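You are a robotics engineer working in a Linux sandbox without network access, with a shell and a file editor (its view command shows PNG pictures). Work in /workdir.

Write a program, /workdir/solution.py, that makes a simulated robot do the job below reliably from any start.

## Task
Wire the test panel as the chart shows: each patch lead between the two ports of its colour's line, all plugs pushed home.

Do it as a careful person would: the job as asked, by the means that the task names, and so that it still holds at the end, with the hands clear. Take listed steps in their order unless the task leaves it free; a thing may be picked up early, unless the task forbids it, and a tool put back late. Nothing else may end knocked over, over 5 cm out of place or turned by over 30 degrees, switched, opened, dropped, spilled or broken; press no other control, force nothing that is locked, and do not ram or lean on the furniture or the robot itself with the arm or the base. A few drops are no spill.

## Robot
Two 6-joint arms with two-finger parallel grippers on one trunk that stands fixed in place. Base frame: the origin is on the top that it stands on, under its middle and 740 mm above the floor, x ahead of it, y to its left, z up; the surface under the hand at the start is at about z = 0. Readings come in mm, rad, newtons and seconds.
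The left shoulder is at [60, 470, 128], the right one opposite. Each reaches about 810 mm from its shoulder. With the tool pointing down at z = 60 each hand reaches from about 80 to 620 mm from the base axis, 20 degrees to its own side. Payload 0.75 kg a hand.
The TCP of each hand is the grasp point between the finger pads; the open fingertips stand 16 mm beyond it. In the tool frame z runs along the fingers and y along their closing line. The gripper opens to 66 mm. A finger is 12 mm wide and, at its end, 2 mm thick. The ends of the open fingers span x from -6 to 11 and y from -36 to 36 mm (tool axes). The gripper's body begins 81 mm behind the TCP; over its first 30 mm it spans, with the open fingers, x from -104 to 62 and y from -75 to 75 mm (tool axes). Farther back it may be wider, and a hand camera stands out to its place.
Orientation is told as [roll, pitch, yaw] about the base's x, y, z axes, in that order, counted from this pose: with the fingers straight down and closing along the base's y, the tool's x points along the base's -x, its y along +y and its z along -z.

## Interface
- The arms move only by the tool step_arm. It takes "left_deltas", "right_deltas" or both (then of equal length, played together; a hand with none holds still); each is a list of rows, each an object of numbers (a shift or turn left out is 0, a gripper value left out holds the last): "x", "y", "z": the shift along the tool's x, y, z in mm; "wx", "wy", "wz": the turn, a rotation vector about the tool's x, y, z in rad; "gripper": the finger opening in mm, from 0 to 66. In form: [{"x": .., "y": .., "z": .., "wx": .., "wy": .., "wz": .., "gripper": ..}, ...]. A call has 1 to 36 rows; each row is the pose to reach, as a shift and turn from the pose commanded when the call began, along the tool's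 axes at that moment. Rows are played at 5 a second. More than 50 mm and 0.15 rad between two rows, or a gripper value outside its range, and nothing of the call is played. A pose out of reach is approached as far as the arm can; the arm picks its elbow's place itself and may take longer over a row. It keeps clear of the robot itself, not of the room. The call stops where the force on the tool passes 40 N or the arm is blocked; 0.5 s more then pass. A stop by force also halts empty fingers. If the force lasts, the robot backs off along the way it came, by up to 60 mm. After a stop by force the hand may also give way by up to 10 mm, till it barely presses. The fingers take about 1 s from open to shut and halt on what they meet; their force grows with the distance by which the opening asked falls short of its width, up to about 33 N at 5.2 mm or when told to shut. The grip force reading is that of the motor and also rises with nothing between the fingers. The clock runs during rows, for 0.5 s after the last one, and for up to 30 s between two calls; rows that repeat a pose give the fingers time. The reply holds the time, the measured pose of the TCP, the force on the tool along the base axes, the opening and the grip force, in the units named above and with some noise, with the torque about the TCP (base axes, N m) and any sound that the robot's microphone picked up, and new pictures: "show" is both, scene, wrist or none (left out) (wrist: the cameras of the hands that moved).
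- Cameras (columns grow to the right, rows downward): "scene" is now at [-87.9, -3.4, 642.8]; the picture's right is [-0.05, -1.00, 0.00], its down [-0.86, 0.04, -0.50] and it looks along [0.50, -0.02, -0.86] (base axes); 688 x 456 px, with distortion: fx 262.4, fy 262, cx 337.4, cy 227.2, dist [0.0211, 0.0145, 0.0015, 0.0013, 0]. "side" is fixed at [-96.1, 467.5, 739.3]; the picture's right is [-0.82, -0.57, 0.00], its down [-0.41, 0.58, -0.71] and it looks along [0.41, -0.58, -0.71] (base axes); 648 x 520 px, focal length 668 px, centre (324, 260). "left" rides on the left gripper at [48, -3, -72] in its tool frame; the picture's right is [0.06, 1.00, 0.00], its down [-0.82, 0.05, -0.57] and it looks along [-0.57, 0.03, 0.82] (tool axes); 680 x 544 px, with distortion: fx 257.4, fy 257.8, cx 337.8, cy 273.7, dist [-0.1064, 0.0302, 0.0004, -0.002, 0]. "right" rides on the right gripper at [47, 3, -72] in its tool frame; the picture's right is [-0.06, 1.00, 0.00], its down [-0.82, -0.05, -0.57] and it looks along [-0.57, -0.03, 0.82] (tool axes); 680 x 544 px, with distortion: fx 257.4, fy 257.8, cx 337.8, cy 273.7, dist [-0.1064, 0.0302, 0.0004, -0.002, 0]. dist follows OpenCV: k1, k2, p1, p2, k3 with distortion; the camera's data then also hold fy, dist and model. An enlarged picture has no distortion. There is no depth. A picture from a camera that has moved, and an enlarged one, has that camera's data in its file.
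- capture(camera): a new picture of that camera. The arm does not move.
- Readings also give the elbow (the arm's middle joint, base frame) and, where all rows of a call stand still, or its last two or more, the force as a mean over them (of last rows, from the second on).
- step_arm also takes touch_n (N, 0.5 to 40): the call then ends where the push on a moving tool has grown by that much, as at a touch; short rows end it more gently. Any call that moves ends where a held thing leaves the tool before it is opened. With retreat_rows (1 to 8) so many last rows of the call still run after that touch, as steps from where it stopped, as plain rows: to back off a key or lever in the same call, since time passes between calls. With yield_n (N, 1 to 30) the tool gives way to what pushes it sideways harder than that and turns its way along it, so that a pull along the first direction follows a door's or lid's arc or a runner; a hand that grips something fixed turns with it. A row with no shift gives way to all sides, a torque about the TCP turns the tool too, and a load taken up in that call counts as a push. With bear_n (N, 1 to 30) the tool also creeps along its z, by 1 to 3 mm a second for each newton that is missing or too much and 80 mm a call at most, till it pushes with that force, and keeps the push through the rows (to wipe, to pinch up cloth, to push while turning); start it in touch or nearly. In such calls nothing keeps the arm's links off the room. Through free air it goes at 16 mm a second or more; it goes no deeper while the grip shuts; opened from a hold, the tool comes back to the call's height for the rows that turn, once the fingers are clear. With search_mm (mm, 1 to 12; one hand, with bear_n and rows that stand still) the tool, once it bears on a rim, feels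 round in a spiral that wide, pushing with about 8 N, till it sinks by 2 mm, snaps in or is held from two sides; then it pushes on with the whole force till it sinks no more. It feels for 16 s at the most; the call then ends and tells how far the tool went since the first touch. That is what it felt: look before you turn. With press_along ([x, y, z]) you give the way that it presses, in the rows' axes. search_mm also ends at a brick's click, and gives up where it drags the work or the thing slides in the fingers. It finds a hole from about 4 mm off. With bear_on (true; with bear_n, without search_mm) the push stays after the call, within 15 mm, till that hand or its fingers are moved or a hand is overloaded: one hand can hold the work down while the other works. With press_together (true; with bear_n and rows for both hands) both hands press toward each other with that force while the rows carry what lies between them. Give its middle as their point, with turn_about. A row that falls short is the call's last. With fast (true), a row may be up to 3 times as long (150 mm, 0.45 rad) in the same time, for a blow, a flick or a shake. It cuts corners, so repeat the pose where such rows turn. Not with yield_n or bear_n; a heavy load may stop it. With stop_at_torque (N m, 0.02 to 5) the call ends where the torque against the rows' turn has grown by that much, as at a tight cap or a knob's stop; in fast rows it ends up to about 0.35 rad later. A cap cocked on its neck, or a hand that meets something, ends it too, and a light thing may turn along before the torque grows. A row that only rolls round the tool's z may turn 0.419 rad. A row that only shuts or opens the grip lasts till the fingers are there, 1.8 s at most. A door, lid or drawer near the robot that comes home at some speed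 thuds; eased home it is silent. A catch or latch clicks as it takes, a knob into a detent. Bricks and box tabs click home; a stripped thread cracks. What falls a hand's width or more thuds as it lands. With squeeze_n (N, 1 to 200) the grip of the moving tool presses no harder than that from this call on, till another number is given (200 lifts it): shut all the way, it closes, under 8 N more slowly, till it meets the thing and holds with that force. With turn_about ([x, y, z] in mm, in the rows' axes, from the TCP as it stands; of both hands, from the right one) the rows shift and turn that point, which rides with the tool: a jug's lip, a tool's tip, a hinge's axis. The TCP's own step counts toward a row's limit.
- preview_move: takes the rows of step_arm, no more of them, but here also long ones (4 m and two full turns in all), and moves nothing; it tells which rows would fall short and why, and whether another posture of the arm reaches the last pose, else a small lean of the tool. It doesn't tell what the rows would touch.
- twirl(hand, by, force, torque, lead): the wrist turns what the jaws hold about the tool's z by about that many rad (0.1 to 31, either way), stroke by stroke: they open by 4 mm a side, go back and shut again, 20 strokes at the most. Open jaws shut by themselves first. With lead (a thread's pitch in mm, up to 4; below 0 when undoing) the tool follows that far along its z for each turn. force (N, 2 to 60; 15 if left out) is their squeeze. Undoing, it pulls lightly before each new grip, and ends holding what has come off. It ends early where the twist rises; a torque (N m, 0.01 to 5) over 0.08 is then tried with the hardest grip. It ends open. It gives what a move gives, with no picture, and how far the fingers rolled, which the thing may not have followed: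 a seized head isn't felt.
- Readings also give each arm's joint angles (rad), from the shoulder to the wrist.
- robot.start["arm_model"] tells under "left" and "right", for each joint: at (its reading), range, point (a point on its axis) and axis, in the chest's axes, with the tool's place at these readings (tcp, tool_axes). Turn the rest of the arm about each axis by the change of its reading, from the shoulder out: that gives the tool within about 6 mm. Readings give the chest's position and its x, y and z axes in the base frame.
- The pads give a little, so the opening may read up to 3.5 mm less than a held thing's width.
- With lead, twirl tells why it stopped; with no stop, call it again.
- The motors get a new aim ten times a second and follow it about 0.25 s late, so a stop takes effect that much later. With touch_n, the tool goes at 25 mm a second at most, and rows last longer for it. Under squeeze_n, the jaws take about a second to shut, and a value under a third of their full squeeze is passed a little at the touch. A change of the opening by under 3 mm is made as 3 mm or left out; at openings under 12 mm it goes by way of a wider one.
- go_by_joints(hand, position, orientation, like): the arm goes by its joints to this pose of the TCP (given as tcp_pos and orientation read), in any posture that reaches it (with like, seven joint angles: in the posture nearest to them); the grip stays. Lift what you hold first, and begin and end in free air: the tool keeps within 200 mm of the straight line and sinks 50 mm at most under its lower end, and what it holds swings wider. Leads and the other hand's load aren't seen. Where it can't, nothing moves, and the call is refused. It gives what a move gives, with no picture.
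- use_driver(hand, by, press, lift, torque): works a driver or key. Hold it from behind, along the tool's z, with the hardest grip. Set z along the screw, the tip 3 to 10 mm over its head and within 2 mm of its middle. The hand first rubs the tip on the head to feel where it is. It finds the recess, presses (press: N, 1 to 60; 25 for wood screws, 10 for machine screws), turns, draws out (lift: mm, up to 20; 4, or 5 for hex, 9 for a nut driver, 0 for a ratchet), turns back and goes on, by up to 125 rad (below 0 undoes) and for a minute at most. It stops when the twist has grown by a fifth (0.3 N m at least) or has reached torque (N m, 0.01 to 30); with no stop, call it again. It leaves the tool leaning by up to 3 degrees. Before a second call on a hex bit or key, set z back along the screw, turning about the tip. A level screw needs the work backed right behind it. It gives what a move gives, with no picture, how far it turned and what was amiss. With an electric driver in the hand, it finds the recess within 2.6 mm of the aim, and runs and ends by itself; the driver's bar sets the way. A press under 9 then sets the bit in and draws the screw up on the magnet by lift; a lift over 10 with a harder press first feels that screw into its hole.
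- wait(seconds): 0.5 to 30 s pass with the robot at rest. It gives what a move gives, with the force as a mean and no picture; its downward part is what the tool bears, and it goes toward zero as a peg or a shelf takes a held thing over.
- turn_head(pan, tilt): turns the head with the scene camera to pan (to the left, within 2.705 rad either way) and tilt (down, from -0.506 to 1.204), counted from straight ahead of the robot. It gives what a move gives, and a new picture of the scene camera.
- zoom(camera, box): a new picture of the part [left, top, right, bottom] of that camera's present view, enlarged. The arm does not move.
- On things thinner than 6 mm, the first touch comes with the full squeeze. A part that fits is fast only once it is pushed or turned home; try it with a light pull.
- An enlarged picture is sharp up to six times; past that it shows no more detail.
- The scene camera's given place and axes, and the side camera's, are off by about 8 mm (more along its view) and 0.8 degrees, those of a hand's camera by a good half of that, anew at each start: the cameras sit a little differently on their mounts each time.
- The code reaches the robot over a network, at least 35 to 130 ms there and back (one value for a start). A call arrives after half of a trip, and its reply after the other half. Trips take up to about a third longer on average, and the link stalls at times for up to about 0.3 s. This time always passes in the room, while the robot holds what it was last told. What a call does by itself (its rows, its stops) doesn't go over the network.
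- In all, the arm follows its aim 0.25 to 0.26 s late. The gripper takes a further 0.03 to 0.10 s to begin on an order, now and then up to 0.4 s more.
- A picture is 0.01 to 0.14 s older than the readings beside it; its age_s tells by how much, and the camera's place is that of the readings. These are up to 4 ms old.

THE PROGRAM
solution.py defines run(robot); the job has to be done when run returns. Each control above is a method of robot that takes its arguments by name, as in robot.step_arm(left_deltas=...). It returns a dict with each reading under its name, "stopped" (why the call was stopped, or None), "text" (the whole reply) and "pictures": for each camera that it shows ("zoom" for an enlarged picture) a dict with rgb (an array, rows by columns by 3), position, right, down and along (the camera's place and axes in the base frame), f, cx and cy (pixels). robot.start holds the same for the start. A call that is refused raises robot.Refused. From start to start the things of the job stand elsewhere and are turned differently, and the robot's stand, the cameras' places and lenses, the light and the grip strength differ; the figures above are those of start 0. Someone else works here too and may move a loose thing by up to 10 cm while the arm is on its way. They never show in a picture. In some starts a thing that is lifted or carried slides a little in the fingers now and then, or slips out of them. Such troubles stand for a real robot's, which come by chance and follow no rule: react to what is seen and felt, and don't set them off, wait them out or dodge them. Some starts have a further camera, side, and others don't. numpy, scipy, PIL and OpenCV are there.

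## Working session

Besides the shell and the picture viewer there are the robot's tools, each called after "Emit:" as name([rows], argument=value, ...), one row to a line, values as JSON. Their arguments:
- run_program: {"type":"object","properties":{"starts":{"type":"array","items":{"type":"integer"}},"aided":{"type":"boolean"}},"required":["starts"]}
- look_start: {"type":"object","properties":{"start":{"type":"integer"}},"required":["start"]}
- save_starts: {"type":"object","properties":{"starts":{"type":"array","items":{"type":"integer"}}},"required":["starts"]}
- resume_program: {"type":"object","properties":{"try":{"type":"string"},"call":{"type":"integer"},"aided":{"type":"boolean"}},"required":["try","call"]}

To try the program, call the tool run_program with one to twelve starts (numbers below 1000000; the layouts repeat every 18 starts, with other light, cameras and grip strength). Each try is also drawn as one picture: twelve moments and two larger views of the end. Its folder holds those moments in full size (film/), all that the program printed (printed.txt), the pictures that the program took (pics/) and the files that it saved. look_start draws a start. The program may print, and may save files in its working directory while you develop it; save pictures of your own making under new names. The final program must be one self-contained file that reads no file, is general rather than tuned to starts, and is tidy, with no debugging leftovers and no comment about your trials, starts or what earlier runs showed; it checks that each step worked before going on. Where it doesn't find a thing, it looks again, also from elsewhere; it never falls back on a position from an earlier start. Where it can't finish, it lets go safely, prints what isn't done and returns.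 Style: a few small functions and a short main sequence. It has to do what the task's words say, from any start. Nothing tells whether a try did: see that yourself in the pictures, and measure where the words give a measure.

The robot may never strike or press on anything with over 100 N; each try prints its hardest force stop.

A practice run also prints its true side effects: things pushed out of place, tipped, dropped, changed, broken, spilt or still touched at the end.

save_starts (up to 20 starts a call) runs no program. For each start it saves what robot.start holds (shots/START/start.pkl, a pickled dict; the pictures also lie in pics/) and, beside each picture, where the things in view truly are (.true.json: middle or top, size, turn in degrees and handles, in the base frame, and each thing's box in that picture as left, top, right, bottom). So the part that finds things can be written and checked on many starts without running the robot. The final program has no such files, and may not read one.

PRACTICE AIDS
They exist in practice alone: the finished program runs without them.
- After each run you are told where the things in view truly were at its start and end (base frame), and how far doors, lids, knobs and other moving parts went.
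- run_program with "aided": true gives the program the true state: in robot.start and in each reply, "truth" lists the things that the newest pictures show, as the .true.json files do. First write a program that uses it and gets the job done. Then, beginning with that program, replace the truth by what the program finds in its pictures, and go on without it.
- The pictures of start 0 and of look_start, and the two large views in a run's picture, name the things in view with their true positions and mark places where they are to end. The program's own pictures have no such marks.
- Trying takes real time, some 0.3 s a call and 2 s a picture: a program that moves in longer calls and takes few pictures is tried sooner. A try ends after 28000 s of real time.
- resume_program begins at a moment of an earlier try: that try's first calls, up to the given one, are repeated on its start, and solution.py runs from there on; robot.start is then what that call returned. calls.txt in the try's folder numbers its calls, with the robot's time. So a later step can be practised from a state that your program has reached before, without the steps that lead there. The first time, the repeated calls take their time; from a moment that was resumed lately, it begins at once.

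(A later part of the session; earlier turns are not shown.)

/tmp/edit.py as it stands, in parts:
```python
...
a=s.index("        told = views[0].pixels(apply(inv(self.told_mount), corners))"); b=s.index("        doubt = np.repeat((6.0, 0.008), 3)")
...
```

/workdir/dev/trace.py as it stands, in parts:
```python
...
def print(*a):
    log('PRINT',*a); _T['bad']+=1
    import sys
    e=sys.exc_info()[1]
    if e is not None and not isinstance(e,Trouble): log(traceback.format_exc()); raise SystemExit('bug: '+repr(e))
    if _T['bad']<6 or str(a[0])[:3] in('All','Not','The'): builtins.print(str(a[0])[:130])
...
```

```bash
cd /workdir && cat src/30_arm.py src/40_survey.py src/45_chart.py
```

```text
# ---------------------------------------------------------------- the arms

FINGER_TIP, FINGER_HALF_WIDTH = 16.0, 5.5
SHOULDER_LIMIT = 1.31
WORK_MIDDLE = np.array([400.0, 0.0, PORT_Z])

# How far each joint's command has to lead it downward and upward (rad), and the change per 100 mm of lever.
PLAY = np.array([[-3.5, -24.5, -9.2, -2.5, -4.0, -3.0], [3.5, 9.7, 7.9, 2.5, 4.0, 3.0]]) / 1000
PLAY_BY_LEVER = np.array([[0, -9.5, 2.9, 0, 0, 0], [0, -3.3, 2.9, 0, 0, 0]]) / 1000
STIFFNESS = np.array([145.0, 280.0, 290.0, 63.0, 160.0, 12.0]) * 1000

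# What is unknown at first: the panel's frame against the base, the joints' zeros, the camera's mount.
ARM_DOUBT = np.r_[25.0, 25.0, 1.5, 0.003, 0.003, 0.025, 0.02, 0.01, 0.01, 0.06, 0.06, 0.06, [8.0] * 3, [0.02] * 3]
VIEW_DOUBT = np.diag(np.repeat((0.3, 0.002), 3) ** 2)


def tool_axes(yaw, tilt, roll=0.0):
    """Fingers down, tilted forward, rolled about the forward line and then turned."""
    return rot(yaw * UP) @ rot((roll, 0, 0)) @ rot((0, -tilt, 0)) @ TOOL_DOWN


class Chain:
    """An arm's six joints and the tool pose that they are read to give."""

    def __init__(self, model, chest):
        self.used = np.flatnonzero(np.linalg.norm(model["axis"], axis=1))
        self.at, self.range, self.axes = (np.array(model[name])[self.used] for name in ("at", "range", "axis"))
        self.axes /= np.linalg.norm(self.axes, axis=1, keepdims=True)
        self.points = np.array(model["point"])[self.used] + chest
        turn = Rotation.from_matrix(np.transpose(model["tool_axes"])).as_matrix()
        self.tool = pose(turn, np.add(model["tcp"], chest))

    def forward(self, joints):
        """The tool's pose and its slopes (6 x 6) by the joints."""
        link, axes, points = np.eye(4), [], []
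        for axis, point, angle in zip(self.axes, self.points, joints - self.at):
            axes.append(link[:3, :3] @ axis)
            points.append(apply(link, point))
            turn = rot(axis * angle)
            link = link @ pose(turn, point - turn @ point)
        tool = link @ self.tool
        return tool, np.hstack([np.cross(axes, tool[:3, 3] - points), axes]).T

    def solve(self, goal, joints):
        """The joints nearest to the given ones that reach the goal, or None."""
        scale = np.repeat((1.0, 200.0), 3)
        for _ in range(25):
            tool, slopes = self.forward(joints)
            miss, slopes = twist_to(goal, tool) * scale, slopes * scale[:, None]
            if np.abs(miss).max() < 0.02:
                return joints
            step = np.linalg.solve(slopes.T @ slopes + 25 * np.eye(6), slopes.T @ miss)
            joints = np.clip(joints + step * min(1.0, 0.4 / np.abs(step).max()), *self.range.T)
        return None


class Hand:
    """One arm with its gripper and camera, moved by where its fingers truly are."""

    def __init__(self, robot, side):
        self.robot, self.side, self.panel, self.held = robot, side, None, None
        self.sign = 1.0 if side == "left" else -1.0
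        self.chain = Chain(robot.start["arm_model"][side], np.array(robot.start["chest position"]))
        self.take_reading(robot.start)
        self.told_mount = inv(self.chain.forward(self.joints)[0]) @ View(robot.start["pictures"][side]).read
        self.mount, self.rest = self.told_mount, self.joints
        self.errors, self.doubt = np.zeros(18), np.diag(ARM_DOUBT ** 2)
        self.lead, self.last_way, self.play_scale = np.zeros(6), np.zeros(6), np.ones(6)

    def take_reading(self, reading):
        self.reading, self.width = reading, reading[self.side + "_grip_width"]
        turn = Rotation.from_euler("xyz", reading[self.side + "_orientation"]).as_matrix()
        coarse = np.array(reading[self.side + "_joint angles"])[self.chain.used]
        fine = self.chain.solve(pose(turn @ TOOL_DOWN, reading[self.side + "_tcp_pos"]), coarse)
        self.joints = coarse if fine is None else fine

    def corrections(self, errors):
        """The true camera pose is `before` @ (tool pose of the corrected joints) @ `after`."""
        anchor = pose(np.eye(3), WORK_MIDDLE)
        return nudged(anchor, errors[:6]) @ inv(anchor), self.told_mount @ nudged(np.eye(4), errors[12:])

    def camera(self, errors):
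        before, after = self.corrections(errors)
        return before @ self.chain.forward(self.joints + errors[6:12])[0] @ after

    @property
    def pose(self):
        return self.camera(self.errors) @ inv(self.mount)

    def joints_for(self, goal, near=None):
        """The joint readings at which the tool truly has this pose, or None if it is out of reach."""
        before, after = self.corrections(self.errors)
        zeros, near = self.errors[6:12], self.joints if near is None else near
        joints = self.chain.solve(inv(before) @ goal @ self.mount @ inv(after), near + zeros)
        return None if joints is None or joints[0] - zeros[0] > SHOULDER_LIMIT else joints - zeros

    def reaches(self, goal, elbow=0.5):
        """Whether the pose is within reach with the elbow still this far bent and the wrist not straight."""
        joints = self.joints_for(goal, self.rest)
        return joints is not None and joints[2] > elbow and joints[4] > 0.25

    def play(self, joints):
        """The least and the greatest lead of the commands over joints at rest."""
        edges = PLAY + PLAY_BY_LEVER * (abs(self.chain.forward(joints)[1][2, 1]) - 450) / 100
        return edges.mean(0) + (edges - edges.mean(0)) * self.play_scale

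    def plan(self, goals, step):
        """Commanded poses along straight lines through the goals, and the joints' last command."""
        start, joints, lead, poses = self.pose, self.joints, self.lead, []
        for goal in goals:
            parts = line(start, goal, step, 0.08)
            for part in parts:
                before, joints = joints, self.joints_for(part, joints)
                if joints is None:
                    raise Trouble(f"the {self.side} hand cannot reach {np.round(goal[:3, 3])}")
                low, high = self.play(joints)
                way = (joints - before) * len(parts)
                lead = np.where(way > 0.0025, high, np.where(way < -0.0025, low, lead))
                poses.append(self.chain.forward(joints + lead)[0])
            start = goal
        return poses, joints + lead, np.sign(way) * (np.abs(way) > 0.0025)

    def follow(self, poses, command, grip=None):
        """Play commanded poses, the last of which is that of the joint command."""
        origin = self.chain.forward(self.joints + self.lead)[0]
        poses = [part for start, end in zip([origin] + poses, poses) for part in line(start, end, 48.0, 0.14)]
        poses += poses[-1:] * 2
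        while poses:
            chunk, poses = poses[:36], poses[36:]
            self.play_rows([twist_to(inv(origin) @ target, np.eye(4)) for target in chunk], grip)
            origin = chunk[-1]
            if self.halted:
                raise Trouble(f"the {self.side} hand was stopped: {self.halted}")
        self.lead = command - self.joints

    def move(self, *goals, step=25.0, grip=None, free=True):
        """Go through the goals; `free` tells that nothing is expected to hold the tool back."""
        poses, command, way = self.plan(goals, step)
        before = self.joints
        self.follow(poses, command, grip)
        if free:
            self.learn_play(way, np.abs(self.joints - before))

    def press(self, goal, point, way, force):
        """Slide along `way` to the goal, leading each joint by what it takes to push there with this force."""
        joints = self.joints_for(goal)
        if joints is None:
            raise Trouble(f"the {self.side} hand cannot reach far enough to push")
        slopes, (low, high) = self.chain.forward(joints)[1], self.play(joints)
        forward = ramp(np.linalg.solve(slopes, np.r_[way, 0, 0, 0]), -2e-4, 2e-4)
        wrench = force * np.r_[way, np.cross(point - goal[:3, 3], way)]
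        command = joints + low + (high - low) * forward + slopes.T @ wrench / STIFFNESS
        self.follow([self.chain.forward(command)[0]], command)

    def swing_to(self, goal):
        """Go by the joints, where a straight line does not lead."""
        place, angles = goal[:3, 3].tolist(), Rotation.from_matrix(goal[:3, :3] @ TOOL_DOWN).as_euler("xyz").tolist()
        try:
            self.take_reading(self.robot.go_by_joints(hand=self.side, position=place, orientation=angles))
        except self.robot.Refused as refusal:
            print(f"the {self.side} hand cannot go back: {refusal}")
        self.lead = np.zeros(6)

    def learn_play(self, way, travel):
        """A joint that has just moved trails its command by its play: correct the books and the play by that."""
        low, high = self.play(self.joints)
        moved = (travel > 0.002) & (way != 0)
        surprise = self.lead - np.where(moved, np.where(way > 0, high, low), np.clip(self.lead, low, high))
        turned = moved & (way == -self.last_way) & (travel < 0.15)
        self.play_scale = np.clip(self.play_scale + 0.3 * turned * way * surprise / (high - low), 0.6, 1.5)
        self.lead = self.lead - surprise * np.where(travel > 0.03, 1.0, 0.6)
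        self.last_way = np.where(moved, way, self.last_way)

    def play_rows(self, steps, grip=None, **options):
        rows = [dict(zip(("x", "y", "z", "wx", "wy", "wz"), map(float, step))) for step in steps]
        if grip is not None:
            rows = [{**row, "gripper": float(grip)} for row in rows]
        try:
            self.take_reading(self.robot.step_arm(**{self.side + "_deltas": rows}, **options))
        except self.robot.Refused as refusal:
            raise Trouble(f"the {self.side} hand's move was refused: {refusal}") from refusal
        if self.halted:
            self.lead = np.zeros(6)

    @property
    def halted(self):
        """Why the last move fell short, if it did."""
        return self.reading["stopped"] or ("out of reach" if "out of reach" in self.reading["text"] else None)

    def set_grip(self, opening, **options):
        """Open or shut the fingers and wait till they stand still."""
        for _ in range(4):
            before = self.width
            self.play_rows(np.zeros((3, 6)), opening, **options)
            if not self.halted and (abs(self.width - before) < 0.5 or abs(self.width - opening) < 1.5):
                break

    def look(self, box=None):
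        """A picture from the hand's camera, whole or enlarged, with its true pose."""
        reply = self.robot.zoom(camera=self.side, box=box) if box else self.robot.capture(camera=self.side)
        self.take_reading(reply if self.side + "_tcp_pos" in reply else self.reading)
        view = View(reply["pictures"]["zoom" if box else self.side])
        view.pose = self.camera(self.errors)
        return view

    def camera_slopes(self, errors):
        centre, sizes = self.camera(errors), ARM_DOUBT * 1e-3
        return np.transpose([twist_to(self.camera(errors + step), centre) for step in np.diag(sizes)]) / sizes

    def locate(self, view, lost=False):
        """Register the view against the panel's face and learn the arm's errors from it; tells if the face showed."""
        slopes = self.camera_slopes(self.errors)
        doubt, guess = slopes @ self.doubt @ slopes.T + 4 * VIEW_DOUBT, view.pose
        if lost:
            trials, facing = [], np.clip(self.panel.local(guess[:3, 3])[0], -190, 190)
            for _, shift in self.panel.rough_shifts(view, facing, 70, 50):
                view.pose = shifted(guess, shift)
                trials.append((self.panel.register(view, doubt, (8, 8, 6, 6, 4, 4, 4, 2, 2))[1], view.pose))
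            view.pose = max(trials, key=lambda trial: trial[0])[1]
        weight, agreeing = self.panel.register(view, doubt, (4, 4, 2, 2, 1, 1) if np.trace(doubt) > 3 else (2, 1, 1))
        if agreeing < (300 if lost else 60):
            view.pose = guess
            return agreeing > 25 and not lost
        noise = np.linalg.inv(weight / 4 + 0.1 * np.linalg.inv(doubt)) + VIEW_DOUBT
        self.doubt += np.diag(np.minimum(ARM_DOUBT, np.tile(np.repeat((5.0, 0.01), 3), 3)) * 0.01) ** 2
        errors = self.errors
        for _ in range(3):
            slopes = self.camera_slopes(errors)
            gain = self.doubt @ slopes.T @ np.linalg.inv(slopes @ self.doubt @ slopes.T + noise)
            errors = self.errors + gain @ (twist_to(view.pose, self.camera(errors)) + slopes @ (errors - self.errors))
        self.errors, self.doubt = errors, self.doubt - gain @ slopes @ self.doubt
        return True

    def find_fingertips(self, views):
        """Place the camera on the hand by the open fingers' corners, which stay dark in all the views."""
        level = np.max([blur(view.rgb[..., 1], 0.7) / np.percentile(view.rgb[..., 1], 75) for view in views], 0)
        tips = np.array([(FINGER_HALF_WIDTH, side * self.width / 2, FINGER_TIP) for side in (-1, 1)])
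        _, patches, sizes, middles = cv2.connectedComponentsWithStats(np.uint8(level < 0.45))
        fingers = sorted(1 + np.argsort(-sizes[1:, cv2.CC_STAT_AREA])[:2], key=lambda patch: middles[patch, 0])
        if len(fingers) < 2:
            raise Trouble(f"the {self.side} hand's fingertips are not to be seen")
        seen = []
        for inward, patch in zip((1, -1), fingers):
            rows, columns = np.nonzero(patches == patch)
            reach = columns * inward - rows
            seen.append((columns[reach >= reach.max() - 1].mean(), rows[reach >= reach.max() - 1].mean()))
        doubt = np.repeat((6.0, 0.008), 3)

        def misses(step):
            pixels = views[0].pixels(apply(inv(nudged(self.told_mount, step * doubt)), tips))
            return np.r_[(pixels - seen).ravel(), step]

        fit = least_squares(misses, np.zeros(6))
        if np.abs(fit.x).max() > 4:
            raise Trouble(f"the {self.side} hand's fingertips are not where they can be")
        self.mount = nudged(self.told_mount, fit.x * doubt)


# ---------------------------------------------------------------- the head camera

class Head:
    """The head camera, turned to the work once and then placed by the panel."""

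    def __init__(self, robot, pan, tilt):
        self.robot = robot
        self.whole = View(robot.turn_head(pan=pan, tilt=tilt)["pictures"]["scene"])

    def look(self, points):
        """An enlarged picture that holds the points."""
        view = View(self.robot.zoom(camera="scene", box=self.whole.box(points))["pictures"]["zoom"])
        view.pose = self.whole.pose
        return view


def corners(*ranges):
    return np.array(list(itertools.product(*ranges)), float)


def find_panel(head):
    """The panel as the head camera shows it; this also fixes that camera's pose."""
    row = find_port_row(head.look(corners((340, 540), (-380, 420), (0, 60))))
    if row is None:
        raise Trouble("the panel's ports are not to be seen")
    panel = Panel(*row)
    views = [head.look(panel.point(*corners((u - 125, u + 125), (-55, 55)).T)) for u in (-185, 0, 185)]
    panel.photograph(views)
    head.whole.pose = views[0].pose
    return panel


def follow_panel(head, panel):
    """Find the panel's face again, for the panel may have slid on the mat or been moved."""
    view = head.look(panel.point(*corners((-380, 380), (-45, 45), (-100, 100)).T))
    fixed, lever = view.pose, view.pose[:3, 3] - panel.middle
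    motions = np.array([[4, 0, 0, 0, 0, 0], [0, 4, 0, 0, 0, 0], 0.02 * np.r_[np.cross(UP, lever), UP]])
    doubt = motions.T @ motions + VIEW_DOUBT / 400
    agreeing, found = panel.register(view, doubt, (8, 6, 4, 4, 2, 2))[1], view.pose
    if agreeing < 0.8 * min(panel.agreeing, 400):
        trials = []
        for ahead, turn in itertools.product(np.arange(-100, 101, 25), np.radians(np.arange(-24, 25, 3))):
            view.pose = nudged(fixed, np.r_[rot(turn * UP) @ lever - lever + ahead * panel.inward, turn * UP])
            score, shift = panel.rough_shifts(view, 0.0, 260, 110)[0]
            level = shift - shift[2] * (UP + panel.inward * (lever @ panel.inward) / lever[2])
            trials.append((score, shifted(view.pose, level)))
        for _, view.pose in sorted(trials, key=lambda trial: -trial[0])[:3]:
            count = panel.register(view, doubt, (8, 8, 6, 6, 4, 4, 2, 2))[1]
            if count > agreeing:
                agreeing, found = count, view.pose
    if agreeing < 100:
        raise Trouble("the panel's face is hidden")
    motion, panel.agreeing = fixed @ inv(found), agreeing
    panel.place(np.r_[apply(motion, panel.middle)[:2], PORT_Z], panel.yaw + rotvec(motion[:3, :3])[2])


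def panel_mask(view, panel):
    """The pixels of a view that show the panel, the things on it or the plugs in it."""
    mask = np.zeros(view.rgb.shape[:2], np.uint8)
    for half, low, high, front in ((FACE_HALF_LENGTH + 1, 0, PANEL_HEIGHT, 3),
                                   (FACE_HALF_LENGTH - 12, 0, KNOB_HEIGHT, -15),
                                   (PORT_U[-1] + RADIUS, PORT_Z - RADIUS, PORT_Z + RADIUS, 2 * BODY_HALF)):
        local = corners(np.linspace(-half, half, 40), (low - PORT_Z, high - PORT_Z), (-PANEL_DEPTH, front))
        box = panel.point(*local.T)
        outline = view.project(box[apply(inv(view.pose), box)[:, 2] > 20])
        if len(outline):
            cv2.fillConvexPoly(mask, cv2.convexHull(np.int32(outline)), 1)
    return mask > 0


class Survey:
    """What the views show on the mat: a plan of each colour (1 mm a pixel) and the loose plugs."""

    GRID = np.float32(table_grid((50.0, 600.0), (-440.0, 630.0), RADIUS, 1.0))

    def __init__(self, views, hidden):
        self.views, self.maps, self.plans = views, [], {}
        self.best, margin = np.zeros(self.GRID.shape[:2], np.uint8), np.full(self.GRID.shape[:2], -np.inf, np.float32)
        for index, (view, mask) in enumerate(zip(views, hidden)):
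            self.maps.append({name: np.float32(image * ~mask) for name, image in colour_maps(view.rgb).items()})
            pixels = np.vstack([np.float32(view.project(strip)) for strip in np.array_split(self.GRID, 20)])
            inside = np.minimum(pixels, np.float32(view.rgb.shape[1::-1]) - pixels).min(2)
            self.best[inside > margin], margin = index, np.maximum(margin, inside)
            for name, image in self.maps[-1].items():
                plan = cv2.remap(image, pixels, None, cv2.INTER_LINEAR)
                self.plans[name] = np.where(self.best == index, plan, self.plans.get(name, plan))
        tinted = np.max([self.plans[colour] for colour in TINTS], 0)
        unshadowed = self.plans["black"] * (1 - cv2.dilate(tinted, np.ones((9, 9))))
        self.leads = np.max([tinted, self.plans["white"], unshadowed], 0)

    def cells(self, points):
        cells = np.rint(np.asarray(points)[..., :2] - self.GRID[0, 0, :2]).astype(int)
        return tuple(np.moveaxis(np.clip(cells, 0, np.array(self.GRID.shape[:2]) - 1), -1, 0))

    def share(self, plan, plug, along, aside):
        """The plan's mean over the points so far along the plug and to either side of it."""
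        across = np.outer(np.r_[aside, np.negative(aside)], heading(plug.yaw + np.pi / 2))
        return plan[self.cells(plug.at(np.asarray(along, float))[:, None] + across)].mean()

    def plugs(self, colour):
        """The plugs of a colour, the surest first; one without a cord is less sure."""
        mask = np.uint8(self.plans[colour] > 0.5)
        thin = mask > cv2.dilate(cv2.morphologyEx(mask, cv2.MORPH_OPEN, np.ones((7, 7))), np.ones((7, 7)))
        parts = cv2.connectedComponents(cv2.dilate(mask, np.ones((9, 9))))[1]
        plugs = []
        for rough in find_plugs(self.plans[colour], self.plans["mat"], self.GRID[0, 0], colour)[:4]:
            which = self.best[self.cells(rough.centre)]
            plug = fit_plug(self.views[which], self.maps[which][colour], rough)
            cord = np.sum(thin & (parts == parts[self.cells(plug.centre)]))
            plug.score = (plug.score + rough.score) / 2 - 0.2 * ramp(cord, 200, 30)
            plugs.append(plug)
        return distinct(plugs, 0.6)

    def cord(self, plug):
        """The cord behind a plug, as short pieces that point towards it."""
        piece = Plug(plug.colour, plug.at(SLEEVE_END + 5), plug.yaw)
        turns = np.radians([0, -4, 4, -8, 8, -13, 13, -20, 20])
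        for _ in range(30):
            ways = [Plug(plug.colour, piece.centre, piece.yaw + turn) for turn in turns]
            way = max(ways, key=lambda way: self.share(self.plans[plug.colour], way, -np.arange(3, 15), [0.5]))
            piece = Plug(plug.colour, way.at(-5.0), way.yaw)
            yield piece

    def loop(self, plugs):
        """The convex outline (x, y) of a lead's plugs and cord."""
        points = [piece.centre[:2] for plug in plugs for piece in (plug, *self.cord(plug))]
        return cv2.convexHull(np.float32(points))[:, 0]

    def left_edge(self):
        """The y at which the mat ends to the left of the panel."""
        (near, far), _ = self.cells([(300, 0), (480, 0)])
        return self.GRID[0, np.flatnonzero(self.plans["mat"][near:far].mean(0) > 0.5).max(initial=0), 1]


def head_survey(head, panel):
    seams = (-440, -90, 250, 630)
    views = [head.look(corners((70, 580), (low - 30, high + 30), (0,))) for low, high in zip(seams, seams[1:])]
    return Survey(views, [panel_mask(view, panel) for view in views])


def seated_plugs(head, panel):
    """Of the ports that were given a plug, those in which one is seen, each with its gap to the panel's face."""
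    gaps = {}
    for group, ports in itertools.groupby(sorted(panel.plugged), lambda port: port // 4):
        middle = PORT_U[4 * group:4 * group + 4].mean()
        view = head.look(panel.point(*corners((middle - 110, middle + 110), (-40, 40), (0, 60)).T))
        for port in ports:
            gap, score = fit_seated(view, panel, port)
            if score > 0.33:
                gaps[port] = gap
    return gaps


# ---------------------------------------------------------------- the chart

# How much darker than the paper each line's colour is printed, as logarithms of red, green and blue.
INKS = {"red": (0.24, 1.32, 1.35), "yellow": (0.07, 0.26, 1.5), "green": (1.25, 0.46, 0.98),
        "blue": (1.3, 0.85, 0.25), "white": (0.0, 0.0, 0.0), "black": (1.4, 1.4, 1.35)}


def chart_dots(view, radius):
    """The colours of the chart's row of twelve dots of this radius (pixels), from the left, if it shows."""
    level = np.log(blur(view.rgb, 0.12 * radius) + 12)
    ink = blur(cv2.morphologyEx(level, cv2.MORPH_CLOSE, np.ones((int(5 * radius),) * 2)), radius) - level
    dark = np.minimum(ink.max(2), 0.4)
    rim = cv2.dilate(dark, np.ones((3, 3)))
    ways = [np.array([np.sin(angle), np.cos(angle)]) * radius for angle in np.radians(np.arange(-30, 211, 30))]
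    contrasts = [ndimage.shift(rim, way, order=1) - ndimage.shift(dark, 1.6 * way, order=1) for way in ways]
    response = blur(np.sort(contrasts, 0)[:3].mean(0), 0.7)
    dots = np.argwhere((response > 0.1) & (response == cv2.dilate(response, np.ones((7, 7)))))
    near, best = cv2.dilate(response, np.ones((5, 5))), (0.08, None)
    even = np.linspace(0, 1, len(PORT_U))[:, None]
    for (first, last), slant in itertools.product(itertools.permutations(dots, 2), np.arange(-4, 5) * 0.05):
        rise, run = last - first
        if run > 3 * abs(rise) and 40 < run / radius < 90:
            row = tuple(np.rint(first + (last - first) * even * (1 + slant) / (1 + slant * even)).astype(int).T)
            best = max(best, (np.sort(near[row])[:4].mean(), row), key=lambda match: match[0])
    if best[1] is None:
        return []
    return [min(INKS, key=lambda name: np.linalg.norm(dot - INKS[name])) for dot in blur(ink, 0.2 * radius)[best[1]]]


def read_chart(head, panel):
    """The colour that belongs in each port."""
    for half, top in ((240, 300), (300, 340), (200, 270), (380, 400)):
        board = panel.point(*corners((-half, half), (60, top), (-PANEL_DEPTH - 70,)).T)
        view = head.look(board)
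        for radius in (5.8, 5.2, 6.4):
            colours = chart_dots(view, radius * view.focal[0] / np.linalg.norm(board.mean(0) - view.pose[:3, 3]))
            if colours and all(colours.count(colour) == 2 for colour in colours):
                return colours
    raise Trouble("the chart could not be read")
```

```bash
cd /workdir && cat src/50_skills.py
```

```text
# ---------------------------------------------------------------- moving about

OPENING = 24.0


def parked(hand):
    return pose(tool_axes(0.0, 0.0), (310.0, 550.0, 270.0) if hand.sign > 0 else (300.0, -400.0, 260.0))


def gripper_points():
    """Points on the outside of the open fingers, the gripper's body and its camera, in the tool's frame."""
    half = OPENING / 2
    sections = np.array([(-FINGER_HALF_WIDTH, FINGER_HALF_WIDTH, half + 2, FINGER_TIP), (-9, 13, half + 14, -8),
                         (-14, 22, half + 27, -35), (-16, 22, half + 30, -70), (-36, 26, 76, -81),
                         (-104, 62, 25, -81), (-104, 62, 25, -120)])
    cuts = np.vstack([np.linspace(first, second, 5) for first, second in zip(sections, sections[1:])])
    return np.vstack([corners(np.linspace(front, back, 4), np.linspace(-side, side, 5), (z,))
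                      for front, back, side, z in cuts])


GRIPPER = gripper_points()


def fits(hand, tool, elbow=0.5):
    """Whether the hand reaches the pose and is clear of the panel there."""
    return hand.panel.distance(apply(tool, GRIPPER)) > 3 and hand.reaches(tool, elbow)


def travel(hand, goal, **options):
    """Up, across and down again, the crossing as high as the arm reaches."""
    def raised(end):
        heights = (shifted(end, max(height - end[2, 3], 0.0) * UP) for height in (150.0, 120.0, 95.0))
        return next(filter(hand.reaches, heights), end)

    hand.move(raised(hand.pose), raised(goal), goal, step=35.0, **options)


def let_go(hand):
    """Open the fingers and draw them up off whatever was between them."""
    if hand.width < OPENING - 2:
        hand.set_grip(OPENING)
    hand.held, across = None, hand.pose[:3, 1]
    if hand.pose[2, 3] < 90:
        hand.move(shifted(hand.pose, 42 * (UP - across[2] * across) + 8 * hand.pose[:3, 0]), step=10.0, free=False)


def go_home(hand):
    """Take the empty hand out of the way and out of the head camera's view."""
    if np.linalg.norm(twist_to(parked(hand), hand.pose)) < 25:
        return
    try:
        let_go(hand)
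        travel(hand, parked(hand))
    except Trouble:
        rise = hand.pose[:3, :3].T @ (UP - 0.3 * heading(0.0)) * max(130 - hand.pose[2, 3], 0.0)
        hand.play_rows(np.outer(np.arange(1, 9) / 8, np.r_[rise, 0, 0, 0]))
        hand.swing_to(parked(hand))


def calibrate(hand):
    """Learn the arm's errors from views of the panel's face, and the camera's place from the fingertips; True if so."""
    views, lost = [], True
    for aside, out, height, yaw, tilt, roll in ((130, 80, 170, 0, 40, 0), (200, 90, 120, -30, 30, 0),
                                                (0, 80, 110, 0, 30, -20), (120, 130, 110, 30, 20, 0),
                                                (200, 100, 120, 0, 15, 0)):
        turn = tool_axes(hand.panel.yaw + hand.sign * np.radians(yaw), np.radians(tilt), hand.sign * np.radians(roll))
        hand.move(pose(turn, (hand.panel.middle[0] - out, hand.sign * aside, height)), step=35.0, grip=66.0)
        lost = not hand.locate(hand.look(), lost) and lost
        views.append(hand.look([198, 130, 478, 320]))
    if lost:
        raise Trouble(f"the {hand.side} hand's camera does not find the panel")
    hand.find_fingertips(views)
    return True


def hand_survey(hand, x, y):
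    """The mat around a place as the hand's camera shows it from above."""
    travel(hand, pose(tool_axes(0.0, 0.0), (x, y, 130.0)), grip=66.0)
    view = hand.look()
    hand.locate(view)
    return Survey([view], [finger_mask(view.rgb) | panel_mask(view, hand.panel)])


# ---------------------------------------------------------------- handling a plug

HELD_BOX = [268, 150, 408, 310]
TIP = np.array([PIN_TIP, 0.0, 0.0])
CORD_DROP = 100.0  # how far from the face a plugged cord comes down on the mat

# A way to hold a lying plug: the fingers' tilt, whether the hand faces its cord (turn), the place along its body,
# and an angle by which the shutting fingers have to swing it round (skew).
Grip = namedtuple("Grip", "tilt turn along skew")
PLAIN_GRIP = Grip(np.radians(20), 0.0, -2.0, 0.0)
GRIPS = [Grip(np.radians(tilt), turn, along, np.radians(skew))
         for tilt in (20, 28, 10, 38, 0, -15, -30) for turn in (0.0, np.pi)
         for along, skew in ((-2.0, 0), (2.0, 0), (-7.0, 0), (0.0, 20), (0.0, -20), (0.0, 35), (0.0, -35))]


def grasp_pose(plug, grip):
    """The tool's pose that holds a lying plug, the fingertips down on the mat."""
    axes = tool_axes(plug.yaw + grip.turn + grip.skew, grip.tilt)
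    depth = FINGER_TIP - (RADIUS - FINGER_HALF_WIDTH * abs(np.sin(grip.tilt))) / np.cos(grip.tilt)
    return pose(axes, plug.at(grip.along) - depth * axes[:, 2])


def held_by(grip):
    """The plug's pose in the tool's frame."""
    plug = Plug(None, (0.0, 0.0, RADIUS), 0.0)
    return inv(grasp_pose(plug, grip._replace(skew=0.0))) @ plug.pose


def backed(tool, distance):
    return shifted(tool, -distance * tool[:3, 2])


def can_grasp(hand, tool, elbow=0.5):
    """Whether the hand can come down to this pose along its fingers."""
    return all(fits(hand, backed(tool, distance), elbow) for distance in (0.0, 20.0, 40.0, 65.0))


def holding(held, place, yaw, roll=0.0):
    """The tool's pose that has its plug level at this place, rolled about the plug's own axis."""
    return pose(rot(yaw * UP) @ rot((roll, 0, 0)), place) @ inv(held)


def sight(hand, plug):
    """The plug as the hand's camera finds it now; a half-hidden one stays put if its colour is still there."""
    view = hand.look()
    hand.locate(view)
    view.pose = hand.camera(hand.errors)
    likeness = colour_maps(view.rgb)[plug.colour]
    found = fit_plug(view, likeness, plug)
    moved = np.linalg.norm(found.centre - plug.centre)
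    if (found.score > 0.88 and moved < 10) or (found.score > 0.7 and moved < 4):
        return found
    if plug.score > 0.8 and view.sample(likeness, plug.at(np.linspace(-BODY_HALF, BODY_HALF, 15)[None])).mean() > 0.75:
        return plug
    raise Trouble(f"the {plug.colour} plug is no longer where it was seen")


def shut_on(hand, held):
    hand.set_grip(0.0)
    if not has_plug(hand):
        raise Trouble(f"the {hand.side} hand shut on {hand.width:.1f} mm, which is not a plug's body")
    hand.held = held


def has_plug(hand):
    return -2.5 < hand.width - 2 * RADIUS < 0


def check_grip(hand):
    if not has_plug(hand):
        raise Trouble(f"the plug has slipped out of the {hand.side} hand")


def descend(hand, tool):
    """Come down along the fingers, and take the weight off their tips if they have met the mat."""
    for distance, step in ((16, 6.0), (7, 6.0), (-0.5, 4.0)):
        hand.move(backed(tool, distance), step=step, free=distance > 0)
    if hand.reading[hand.side + "_wrist_force"][2] > 8:
        hand.press(hand.pose, tool[:3, 3], UP, -6.0)


def take(hand, plug, grip):
    """Pick a lying plug up between the fingertips."""
    travel(hand, backed(grasp_pose(plug, grip), 65), grip=OPENING + 13 * abs(grip.skew))
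    plug = sight(hand, plug)
    hand.move(backed(grasp_pose(plug, grip), 28), step=12.0)
    plug = sight(hand, plug)
    descend(hand, grasp_pose(plug, grip))
    shut_on(hand, pose(held_by(grip)[:3, :3], apply(inv(hand.pose), plug.centre) * (1, 0, 1)))
    lift(hand)
    check_grip(hand)


def lift(hand):
    """Raise the held plug, after sliding it out from under any cord that hangs from the panel."""
    panel, plug = hand.panel, hand.pose @ hand.held
    body = apply(plug, np.outer(np.arange(SLEEVE_END, PIN_TIP + 1, 4.0), (1, 0, 0))) + (PORT_Z - RADIUS) * UP
    ways = (-panel.inward, -plug[:3, 0] * (1, 1, 0), panel.right, -panel.right)
    slides = (length * way for length in range(0, 61, 10) for way in ways)
    slide = next((slide for slide in slides if panel.distance(body + slide, CORD_DROP) > RADIUS + 2
                  and fits(hand, shifted(hand.pose, slide + 8 * UP))), -30 * panel.inward)
    hand.move(shifted(hand.pose, slide + 8 * UP), shifted(hand.pose, slide + 50 * UP), step=12.0)


def drag_cord(hand, tool, shift):
    """Pinch a cord so lightly that it would slide rather than tear or pull a plug, and shift it."""
    travel(hand, backed(tool, 65), grip=OPENING)
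    descend(hand, tool)
    try:
        hand.set_grip(0.0, squeeze_n=6)
        hand.move(shifted(tool, 12 * UP), shifted(tool, shift + 12 * UP), step=8.0, free=False)
    finally:
        hand.set_grip(OPENING, squeeze_n=200)


def check_hold(hand, trust=1.0):
    """See how the plug sits in the fingers; a small change is believed only by this share."""
    check_grip(hand)
    held, score = fit_held(hand.look(HELD_BOX), hand.mount, hand.held)
    if score < 0.2:
        raise Trouble(f"the plug is not seen to sit in the {hand.side} hand")
    change = twist_to(held, hand.held)
    small = np.linalg.norm(apply(held, TIP) - apply(hand.held, TIP)) < 1.5 and np.linalg.norm(change[3:]) < 0.05
    hand.held = nudged(hand.held, change * (trust if small else 1.0))


def sits_well(hand, grip):
    """Whether the plug is seen to sit in the fingers about as the grip meant it to."""
    check_hold(hand)
    change = twist_to(hand.held, held_by(grip))
    return np.linalg.norm(change[:3]) < 7 and np.linalg.norm(change[3:]) < 0.25


def carry(hand, *goals):
    """Take the held plug through the goals, first back from the panel if that is in the way."""
    panel, start, points = hand.panel, hand.pose, np.vstack([GRIPPER, apply(hand.held, TIP)])
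    if min(panel.distance(apply(part, points)) for part in line(start, goals[0], 15.0, 0.2)) < 15:
        back = max(100 - panel.local(start[:3, 3])[2], 0.0) * -panel.inward + max(85 - start[2, 3], 0.0) * UP
        goals = (next(filter(hand.reaches, (shifted(start, back), shifted(start, back / 2))), start), *goals)
    hand.move(*goals, step=20.0)
    check_grip(hand)


def lay(hand, spot):
    """Put the held plug down on the mat."""
    carry(hand, shifted(holding(hand.held, spot.centre, spot.yaw), 45 * UP))
    hand.move(shifted(holding(hand.held, spot.centre, spot.yaw), 2 * UP), step=8.0, free=False)
    let_go(hand)


def hang_over(hand, spot):
    """Lift a whole lead by its left plug and lower it in a loop behind the spot, the other plug to the right."""
    def high(*place):
        options = (holding(hand.held, place, 0.0, -hand.sign * roll) for roll in np.radians((0, 20, 30, 40, 50)))
        return next(filter(hand.reaches, options), holding(hand.held, place, 0.0))

    (x, y, _), start = spot.centre, hand.pose[1, 3]
    carry(hand, high(300, start, 200), high(300, start, 350))
    hand.move(high(300, y - 50, 350), high(x + 45, y - 50, 350), step=20.0)
    hand.robot.wait(seconds=5)  # for the lead to stop swinging
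    for place in ((x + 45, y - 50, 310), (x, y - 50, 265), (x - 70, y - 50, 170), (x - 70, y, 120)):
        hand.move(high(*place), step=15.0)
    lay(hand, spot)


# ---------------------------------------------------------------- plugging in

PIN_LENGTH = PIN_TIP - BODY_HALF
AIMS = ((0, 0), (0, 0), (0, 1.2), (0, -1.2), (1.2, 0), (-1.2, 0))


def port_pose(panel, held, port, roll, out, aim=(0, 0)):
    """The tool's pose that has the pin's tip this far in front of a port."""
    return holding(held, panel.point(PORT_U[port] + aim[0], aim[1], out + PIN_TIP), panel.yaw, roll)


def port_roll(hand, held, port, most=30):
    """The least lean towards the hand's own side with which it gets its plug into the port, or None."""
    for roll in -hand.sign * np.radians(np.arange(0, most + 1, 10)):
        if all(fits(hand, port_pose(hand.panel, held, port, roll, out), 0.8) for out in (-PIN_LENGTH, 15, 45)):
            return roll
    return None


def tip_out(hand):
    """How far the held pin's tip is in front of the panel's face."""
    return hand.panel.local(apply(hand.pose @ hand.held, TIP))[2]


def line_up(hand, port, roll, aim):
    """Glide up to the port, minding by the hand's camera where the port and the pin are."""
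    for out in (22, 12, 8, 5, 2):
        hand.move(port_pose(hand.panel, hand.held, port, roll, out, aim), step=6.0)
        if not hand.locate(hand.look()) and out > 10:
            raise Trouble("the panel's face is not where it was")
        if out in (22, 8):
            check_hold(hand, 0.5)


def push(hand, port, roll, aim):
    """Push the pin in, no harder than it takes; tells whether it snapped home."""
    panel, force, snapped = hand.panel, 0.0, False
    for _ in range(30):
        out = tip_out(hand)
        hand.press(port_pose(panel, hand.held, port, roll, out - 2, aim), panel.port(port), panel.inward, force)
        stuck, was_home = out - tip_out(hand) < 0.7, snapped
        snapped = snapped or "heard: snap" in hand.reading["text"]
        if (stuck and (was_home or force >= (12 if out > -3 else 21))) or out < -PIN_LENGTH - 3.5:
            break
        force += 3.0 * stuck
    hand.press(hand.pose, panel.port(port), panel.inward, -2.0)
    return snapped


def plug_in(hand, port):
    """Bring the held plug to a port, push it home and let go."""
    panel, roll = hand.panel, port_roll(hand, hand.held, port, 40)
    if roll is None:
        raise Trouble(f"the plug sits too crookedly in the {hand.side} hand")
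    approach = [shifted(port_pose(panel, hand.held, port, roll, out), rise * UP)
                for out, rise in ((90, 30), (70, 30), (50, 30), (40, 10))]
    carry(hand, next(filter(hand.reaches, approach), approach[-1]))
    if not hand.locate(hand.look()):
        raise Trouble("the panel's face is not where it was")
    hand.move(approach[-1], step=12.0)
    for aim in AIMS:
        line_up(hand, port, roll, aim)
        panel.plugged.add(port)
        if push(hand, port, roll, aim):
            return let_go(hand)
        draw_out(hand)
    raise Trouble(f"the plug does not go into port {port + 1}")


def take_from_port(hand, port, gap):
    """Draw out a plug that is only part way into its port."""
    held = held_by(PLAIN_GRIP)
    hand.panel.plugged.discard(port)
    roll = port_roll(hand, held, port, 40)
    hand.panel.plugged.add(port)
    if roll is None:
        raise Trouble(f"the {hand.side} hand does not reach the plug in port {port + 1}")
    tool = port_pose(hand.panel, held, port, roll, gap - PIN_LENGTH)
    travel(hand, backed(tool, 65), grip=OPENING)
    hand.locate(hand.look())
    descend(hand, tool)
    shut_on(hand, held)
    draw_out(hand)
    hand.panel.plugged.discard(port)
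    check_hold(hand)


def draw_out(hand):
    """Back the held plug away from the panel's face."""
    hand.move(shifted(hand.pose, (tip_out(hand) - 30) * hand.panel.inward), step=4.0, free=False)
```

```bash
cd /workdir && cat src/60_job.py
```

```text
# ---------------------------------------------------------------- the job

TRIES = 12
SURE = 0.78  # a find with this score is taken for a plug without a closer look
CORD_REACH = 250.0
LANE_WIDTH = 105.0


class Job:
    """The hands, the panel, its chart and what was last seen of the leads."""

    def __init__(self, hands, head, panel, chart):
        self.hands, self.head, self.panel, self.chart = hands, head, panel, chart
        self.survey, self.seen_after = head_survey(head, panel), self.moments()
        self.lookalikes = [find for colour in COLOURS for find in self.survey.plugs(colour)[2:]]
        self.colour, self.gaps, self.tried = None, {}, []
        self.snapped, self.redone, self.opened = set(), set(), set()

    def moments(self):
        return [hand.reading["time_s"] for hand in self.hands]

    def ports(self, colour):
        """A lead's two ports, the right one first."""
        return [port for port, wanted in enumerate(self.chart) if wanted == colour][::-1]

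    def is_home(self, port):
        """Whether the port's plug snapped in and is seen close to the face; a doubtful gap earns it a second push."""
        return port in self.snapped and self.gaps[port] < (2.5 if port in self.redone else 1.6)

    def inspect(self):
        """Look afresh at the panel, the plugs in it and the mat, if a hand has been at work since the last look."""
        if self.seen_after != self.moments():
            follow_panel(self.head, self.panel)
            self.gaps = seated_plugs(self.head, self.panel)
            self.panel.plugged = set(self.gaps)
            self.snapped &= self.panel.plugged
            self.survey, self.seen_after = head_survey(self.head, self.panel), self.moments()

    def work(self, step, *arguments):
        """Repeat a step, with a fresh look before and clear hands after, till it tells that it is done."""
        for _ in range(TRIES):
            try:
                self.inspect()
                if step(*arguments):
                    return True
            except (Trouble, ValueError, self.head.robot.Refused) as trouble:
                print(f"{step.__name__}: {trouble}")
            finally:
                for hand in self.hands:
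                    self.put_down(hand)
                    go_home(hand)
        return False

    def put_down(self, hand):
        """Lay a plug that is still in the hand back on the mat."""
        if hand.held is not None and has_plug(hand):
            try:
                if hand.panel.distance(apply(hand.pose @ hand.held, [TIP])) < 15:
                    draw_out(hand)
                lay(hand, self.free_spot(hand, self.hands))
            except Trouble as trouble:
                print(f"put_down: {trouble}")

    def finds(self, survey, colour):
        """A survey's plugs of a colour; less sure are those where something else looked like a plug from the outset."""
        plugs = survey.plugs(colour)
        for plug in plugs:
            plug.score -= 0.15 * any(other.colour == colour and np.linalg.norm(other.centre - plug.centre) < 15
                                     for other in self.lookalikes)
        return distinct(plugs, 0.6)

    def loose_plugs(self, colour):
        """The plugs of a colour that lie on the mat, from the left, seen from the head or else from a hand."""
        found = self.finds(self.survey, colour)
        for x, y, hand in itertools.product((self.panel.middle[0] - 70, 230), (60, 200, 340, 480), self.hands):
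            if found and found[0].score > SURE:
                break
            if hand.sign * y > -400 and hand.reaches(pose(tool_axes(0.0, 0.0), (x, hand.sign * y, 130.0))):
                found = distinct(found + self.finds(hand_survey(hand, x, hand.sign * y), colour), 0.6)
                go_home(hand)
        if not found:
            raise Trouble(f"no loose {colour} plug is to be seen")
        count, least = len(set(self.ports(colour)) - self.panel.plugged), min(SURE, found[0].score - 0.05)
        return sorted((plug for plug in found[:count] if plug.score > least), key=lambda plug: -plug.centre[1])

    def grip_cost(self, plug, grip):
        """Bad are an unsure plug, cords where the fingers go, an odd grip and whatever was tried before."""
        tool = grasp_pose(plug, grip)
        fingers = Plug(plug.colour, plug.at(grip.along), plug.yaw + grip.skew)
        cords = self.survey.share(self.survey.leads, fingers, np.arange(-7, 8), np.arange(10, 16) + 7 * abs(grip.skew))
        oddness = np.abs(np.subtract(grip, PLAIN_GRIP)) @ (0.2, 0.03, 0.01, 0.3)
        tried = sum(0.3 / (1 + np.sum((tool[:3, 3] - place) ** 2) / 16) for place in self.tried)
        return 1 - plug.score + 1.5 * cords + oddness + tried

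    def spot(self, u, out, turn=0.0):
        return Plug(self.colour, self.panel.point(u, RADIUS - PORT_Z, out), self.panel.yaw + turn)

    def free_spot(self, hand, takers, aim=None):
        """A clear place for the held plug, near the aim or else the hand, where one of the takers can grasp it well."""
        anchors = [self.panel.port(port) for port in self.ports(self.colour) if port in self.panel.plugged]
        aim = aim or Plug(self.colour, (hand.pose @ hand.held)[:3, 3], self.panel.yaw)

        def cost(spot):
            crowd = self.survey.share(1 - self.survey.plans["mat"], spot, np.arange(-30, 31, 2), np.arange(1, 22, 2))
            taut = sum(max(np.linalg.norm(spot.centre - anchor) - CORD_REACH, 0.0) for anchor in anchors)
            astray = np.linalg.norm(spot.centre - aim.centre) + 120 * abs(spot.yaw - aim.yaw)
            return 3 * crowd + (astray + 10 * taut) / 400

        places = itertools.product(range(-510, 301, 15), (85, 105, 130, 160), (0, -0.5, 0.5, -1, 1))
        for spot in sorted(itertools.starmap(self.spot, places), key=cost):
            if (can_grasp(hand, holding(hand.held, spot.centre, spot.yaw))
                    and any(can_grasp(taker, grasp_pose(spot, PLAIN_GRIP), 0.8) for taker in takers)):
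                return spot
        raise Trouble(f"there is no place to lay the {self.colour} plug")

    def pull_free(self, plug):
        """Draw a plug that no hand can take into the open by its cord, keeping off the plugged cords."""
        shift = self.spot(np.clip(self.panel.local(plug.centre)[0], -480, 250), 100).centre - plug.centre
        for piece, hand, grip in itertools.product(self.survey.cord(plug), self.hands, GRIPS):
            tool = grasp_pose(piece, grip._replace(along=0.0))
            uncovered = self.panel.distance([piece.centre + (PORT_Z - RADIUS) * UP], CORD_DROP) > 10
            if (uncovered and self.grip_cost(piece, grip) < 1.4 and can_grasp(hand, tool)
                    and fits(hand, shifted(tool, shift + 12 * UP))):
                self.tried.append(tool[:3, 3])
                return drag_cord(hand, tool, shift)
        raise Trouble(f"the {plug.colour} plug lies where no hand can take it")

    def fetch(self, plugs, suits, aim=None):
        """Take one of the plugs, by choice the first, and return the hand if it has a hold that suits.

        Otherwise, and always if there is an aim, the plug is only laid where it can be taken with such a hold.
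        """
        good = {(hand, grip) for hand in self.hands for grip in GRIPS
                if grip.turn == grip.skew == 0 and grip.tilt >= PLAIN_GRIP.tilt and suits(hand, held_by(grip))}

        def cost(option):
            hand, plug, grip = option
            return self.grip_cost(plug, grip) + 0.35 * ((hand, grip) not in good) + 0.3 * plugs.index(plug)

        for hand, plug, grip in sorted(itertools.product(self.hands, plugs, GRIPS), key=cost):
            if can_grasp(hand, grasp_pose(plug, grip)):
                break
        else:
            return self.pull_free(plugs[0])
        self.tried.append(grasp_pose(plug, grip)[:3, 3])
        take(hand, plug, grip)
        if aim is None and (hand, grip) in good and sits_well(hand, grip):
            return hand
        return lay(hand, self.free_spot(hand, [taker for taker in self.hands if (taker, PLAIN_GRIP) in good], aim))

    def set_aside(self, colour, beyond, y):
        """One move towards having a whole lead at y, or anyhow to the left of `beyond`; tells whether it already is."""
        self.colour, plugs = colour, self.loose_plugs(colour)
        if plugs[-1].centre[1] > beyond:
            return True
        hand = self.fetch(plugs, lambda hand, held: hand.sign > 0)
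        if hand:
            x = 355.0 if y > self.panel.port(0)[1] + 110 else max(300.0, self.panel.middle[0] - 100)
            hang_over(hand, Plug(colour, (x, y, RADIUS), 0.0))
        return False

    def wire(self, colour):
        """One move towards having a lead's plugs home; tells whether they already are."""
        self.colour, ports = colour, [port for port in self.ports(colour) if not self.is_home(port)]
        if not ports:
            return True
        port = ports[0]
        if port in self.panel.plugged:
            hand = min(self.hands, key=lambda hand: hand.sign * PORT_U[port])
            self.snapped.discard(port)
            take_from_port(hand, port, self.gaps[port])
            self.redone.add(port)
        else:
            plugs = self.loose_plugs(colour)
            # A narrow loop right in front of its port would shove its other plug against the panel: open it first.
            narrow = len(plugs) == 2 and self.panel.local(plugs[0].centre)[0] > PORT_U[port] - 110
            if narrow and colour not in self.opened:
                self.fetch(plugs, suiting(ports[-1]), self.spot(PORT_U[port] - 160, 135, 1.0))
                self.opened.add(colour)
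                return False
            hand = self.fetch(plugs[::-1], suiting(port))
        if hand:
            plug_in(hand, port)
            self.snapped.add(port)
        return False

    def sure_plugs(self, colour):
        return [plug for plug in self.finds(self.survey, colour)[:2] if plug.score > SURE]

    def lanes(self, order):
        """The leads that lie where the cord of an earlier one is going to hang, each with a y beside the panel."""
        limit, blocking = -np.inf, []
        for colour in order:
            if any(plug.centre[1] < limit for plug in self.sure_plugs(colour)):
                blocking.append(colour)
            limit = max(limit, self.panel.port(self.ports(colour)[-1])[1] + 25)
        outermost = min(self.survey.left_edge(), 600.0) - 50
        return zip(blocking, outermost - LANE_WIDTH * np.arange(len(blocking))[::-1])

    def clear_loop(self, colour, others):
        """One move towards having no other plug in a lead's loop, which would drag it along; tells if there is none."""
        plugs = self.sure_plugs(colour)
        if len(plugs) < 2:
            return True
        loop = self.survey.loop(plugs)
        caught = [plug for other in others for plug in self.sure_plugs(other)
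                  if cv2.pointPolygonTest(loop, plug.centre[:2].tolist(), False) > 0]
        edge = loop[:, 1].max()
        return not caught or edge > self.panel.port(0)[1] or self.set_aside(caught[0].colour, edge, edge + 95)


def suiting(port):
    """A test of whether a hand with a certain hold gets its plug into the port."""
    return lambda hand, held: port_roll(hand, held, port) is not None


def find_work(robot):
    """Turn the head till it sees both the panel and its chart; returns the three."""
    for pan, tilt in ((0.0, 0.95), (0.0, 0.85), (0.2, 0.95), (-0.2, 0.95), (0.1, 0.75)):
        head = Head(robot, pan, tilt)
        try:
            panel = find_panel(head)
            return head, panel, read_chart(head, panel)
        except Trouble as trouble:
            print(f"find_work: {trouble}")
    raise Trouble("the panel and its chart were not found")


def wire_panel(robot, hands):
    """Wire the leads from right to left, so that no cord lies on a plug still to be taken; returns what is amiss."""
    for hand in hands:
        hand.move(parked(hand), step=35.0)
    job = Job(hands, *find_work(robot))
    for hand in hands:
        hand.panel = job.panel
        if not job.work(calibrate, hand):
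            raise Trouble(f"the {hand.side} hand could not be set up")
    order = list(dict.fromkeys(job.chart))[::-1]
    job.inspect()
    for colour, y in job.lanes(order):
        job.work(job.set_aside, colour, job.panel.port(0)[1], y)
    for index, colour in enumerate(order):
        job.work(job.clear_loop, colour, order[index + 1:])
        job.work(job.wire, colour)
    for colour in order:
        job.work(job.wire, colour)
    job.inspect()
    return [f"the {colour} plug of port {port + 1}" for port, colour in enumerate(job.chart) if not job.is_home(port)]


def run(robot):
    hands = [Hand(robot, side) for side in ("left", "right")]
    try:
        missing = wire_panel(robot, hands)
        print("Not done: " + ", ".join(missing) if missing else "All twelve plugs are home.")
    except (Trouble, robot.Refused) as trouble:
        print(f"The wiring is not done: {trouble}")
```

```bash
cd /workdir && cat > /tmp/m.py <<'EOF'
import sys; sys.path.insert(0,'dev')
import glob, cv2, numpy as np
ims=[]
for s in (57,60):
    d='runs/029_start%d'%s
    z=sorted(glob.glob(d+'/pics/*zoom.png'))
    print(z[-4:])
    for f in z[-2:]:
        im=cv2.imread(f); ims.append(cv2.resize(im,(700,int(700*im.shape[0]/im.shape[1]))))
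h=max(i.shape[0] for i in ims)
ims=[np.pad(i,((0,h-i.shape[0]),(0,0),(0,0))) for i in ims]
cv2.imwrite('view/a.png',np.vstack([np.hstack(ims[:2][::-1]),np.hstack(ims[2:][::-1])]))
EOF
python /tmp/m.py
```

```text
['runs/029_start57/pics/126_zoom.png', 'runs/029_start57/pics/127_zoom.png', 'runs/029_start57/pics/128_zoom.png', 'runs/029_start57/pics/129_zoom.png']
['runs/029_start60/pics/126_zoom.png', 'runs/029_start60/pics/127_zoom.png', 'runs/029_start60/pics/128_zoom.png', 'runs/029_start60/pics/129_zoom.png']
```

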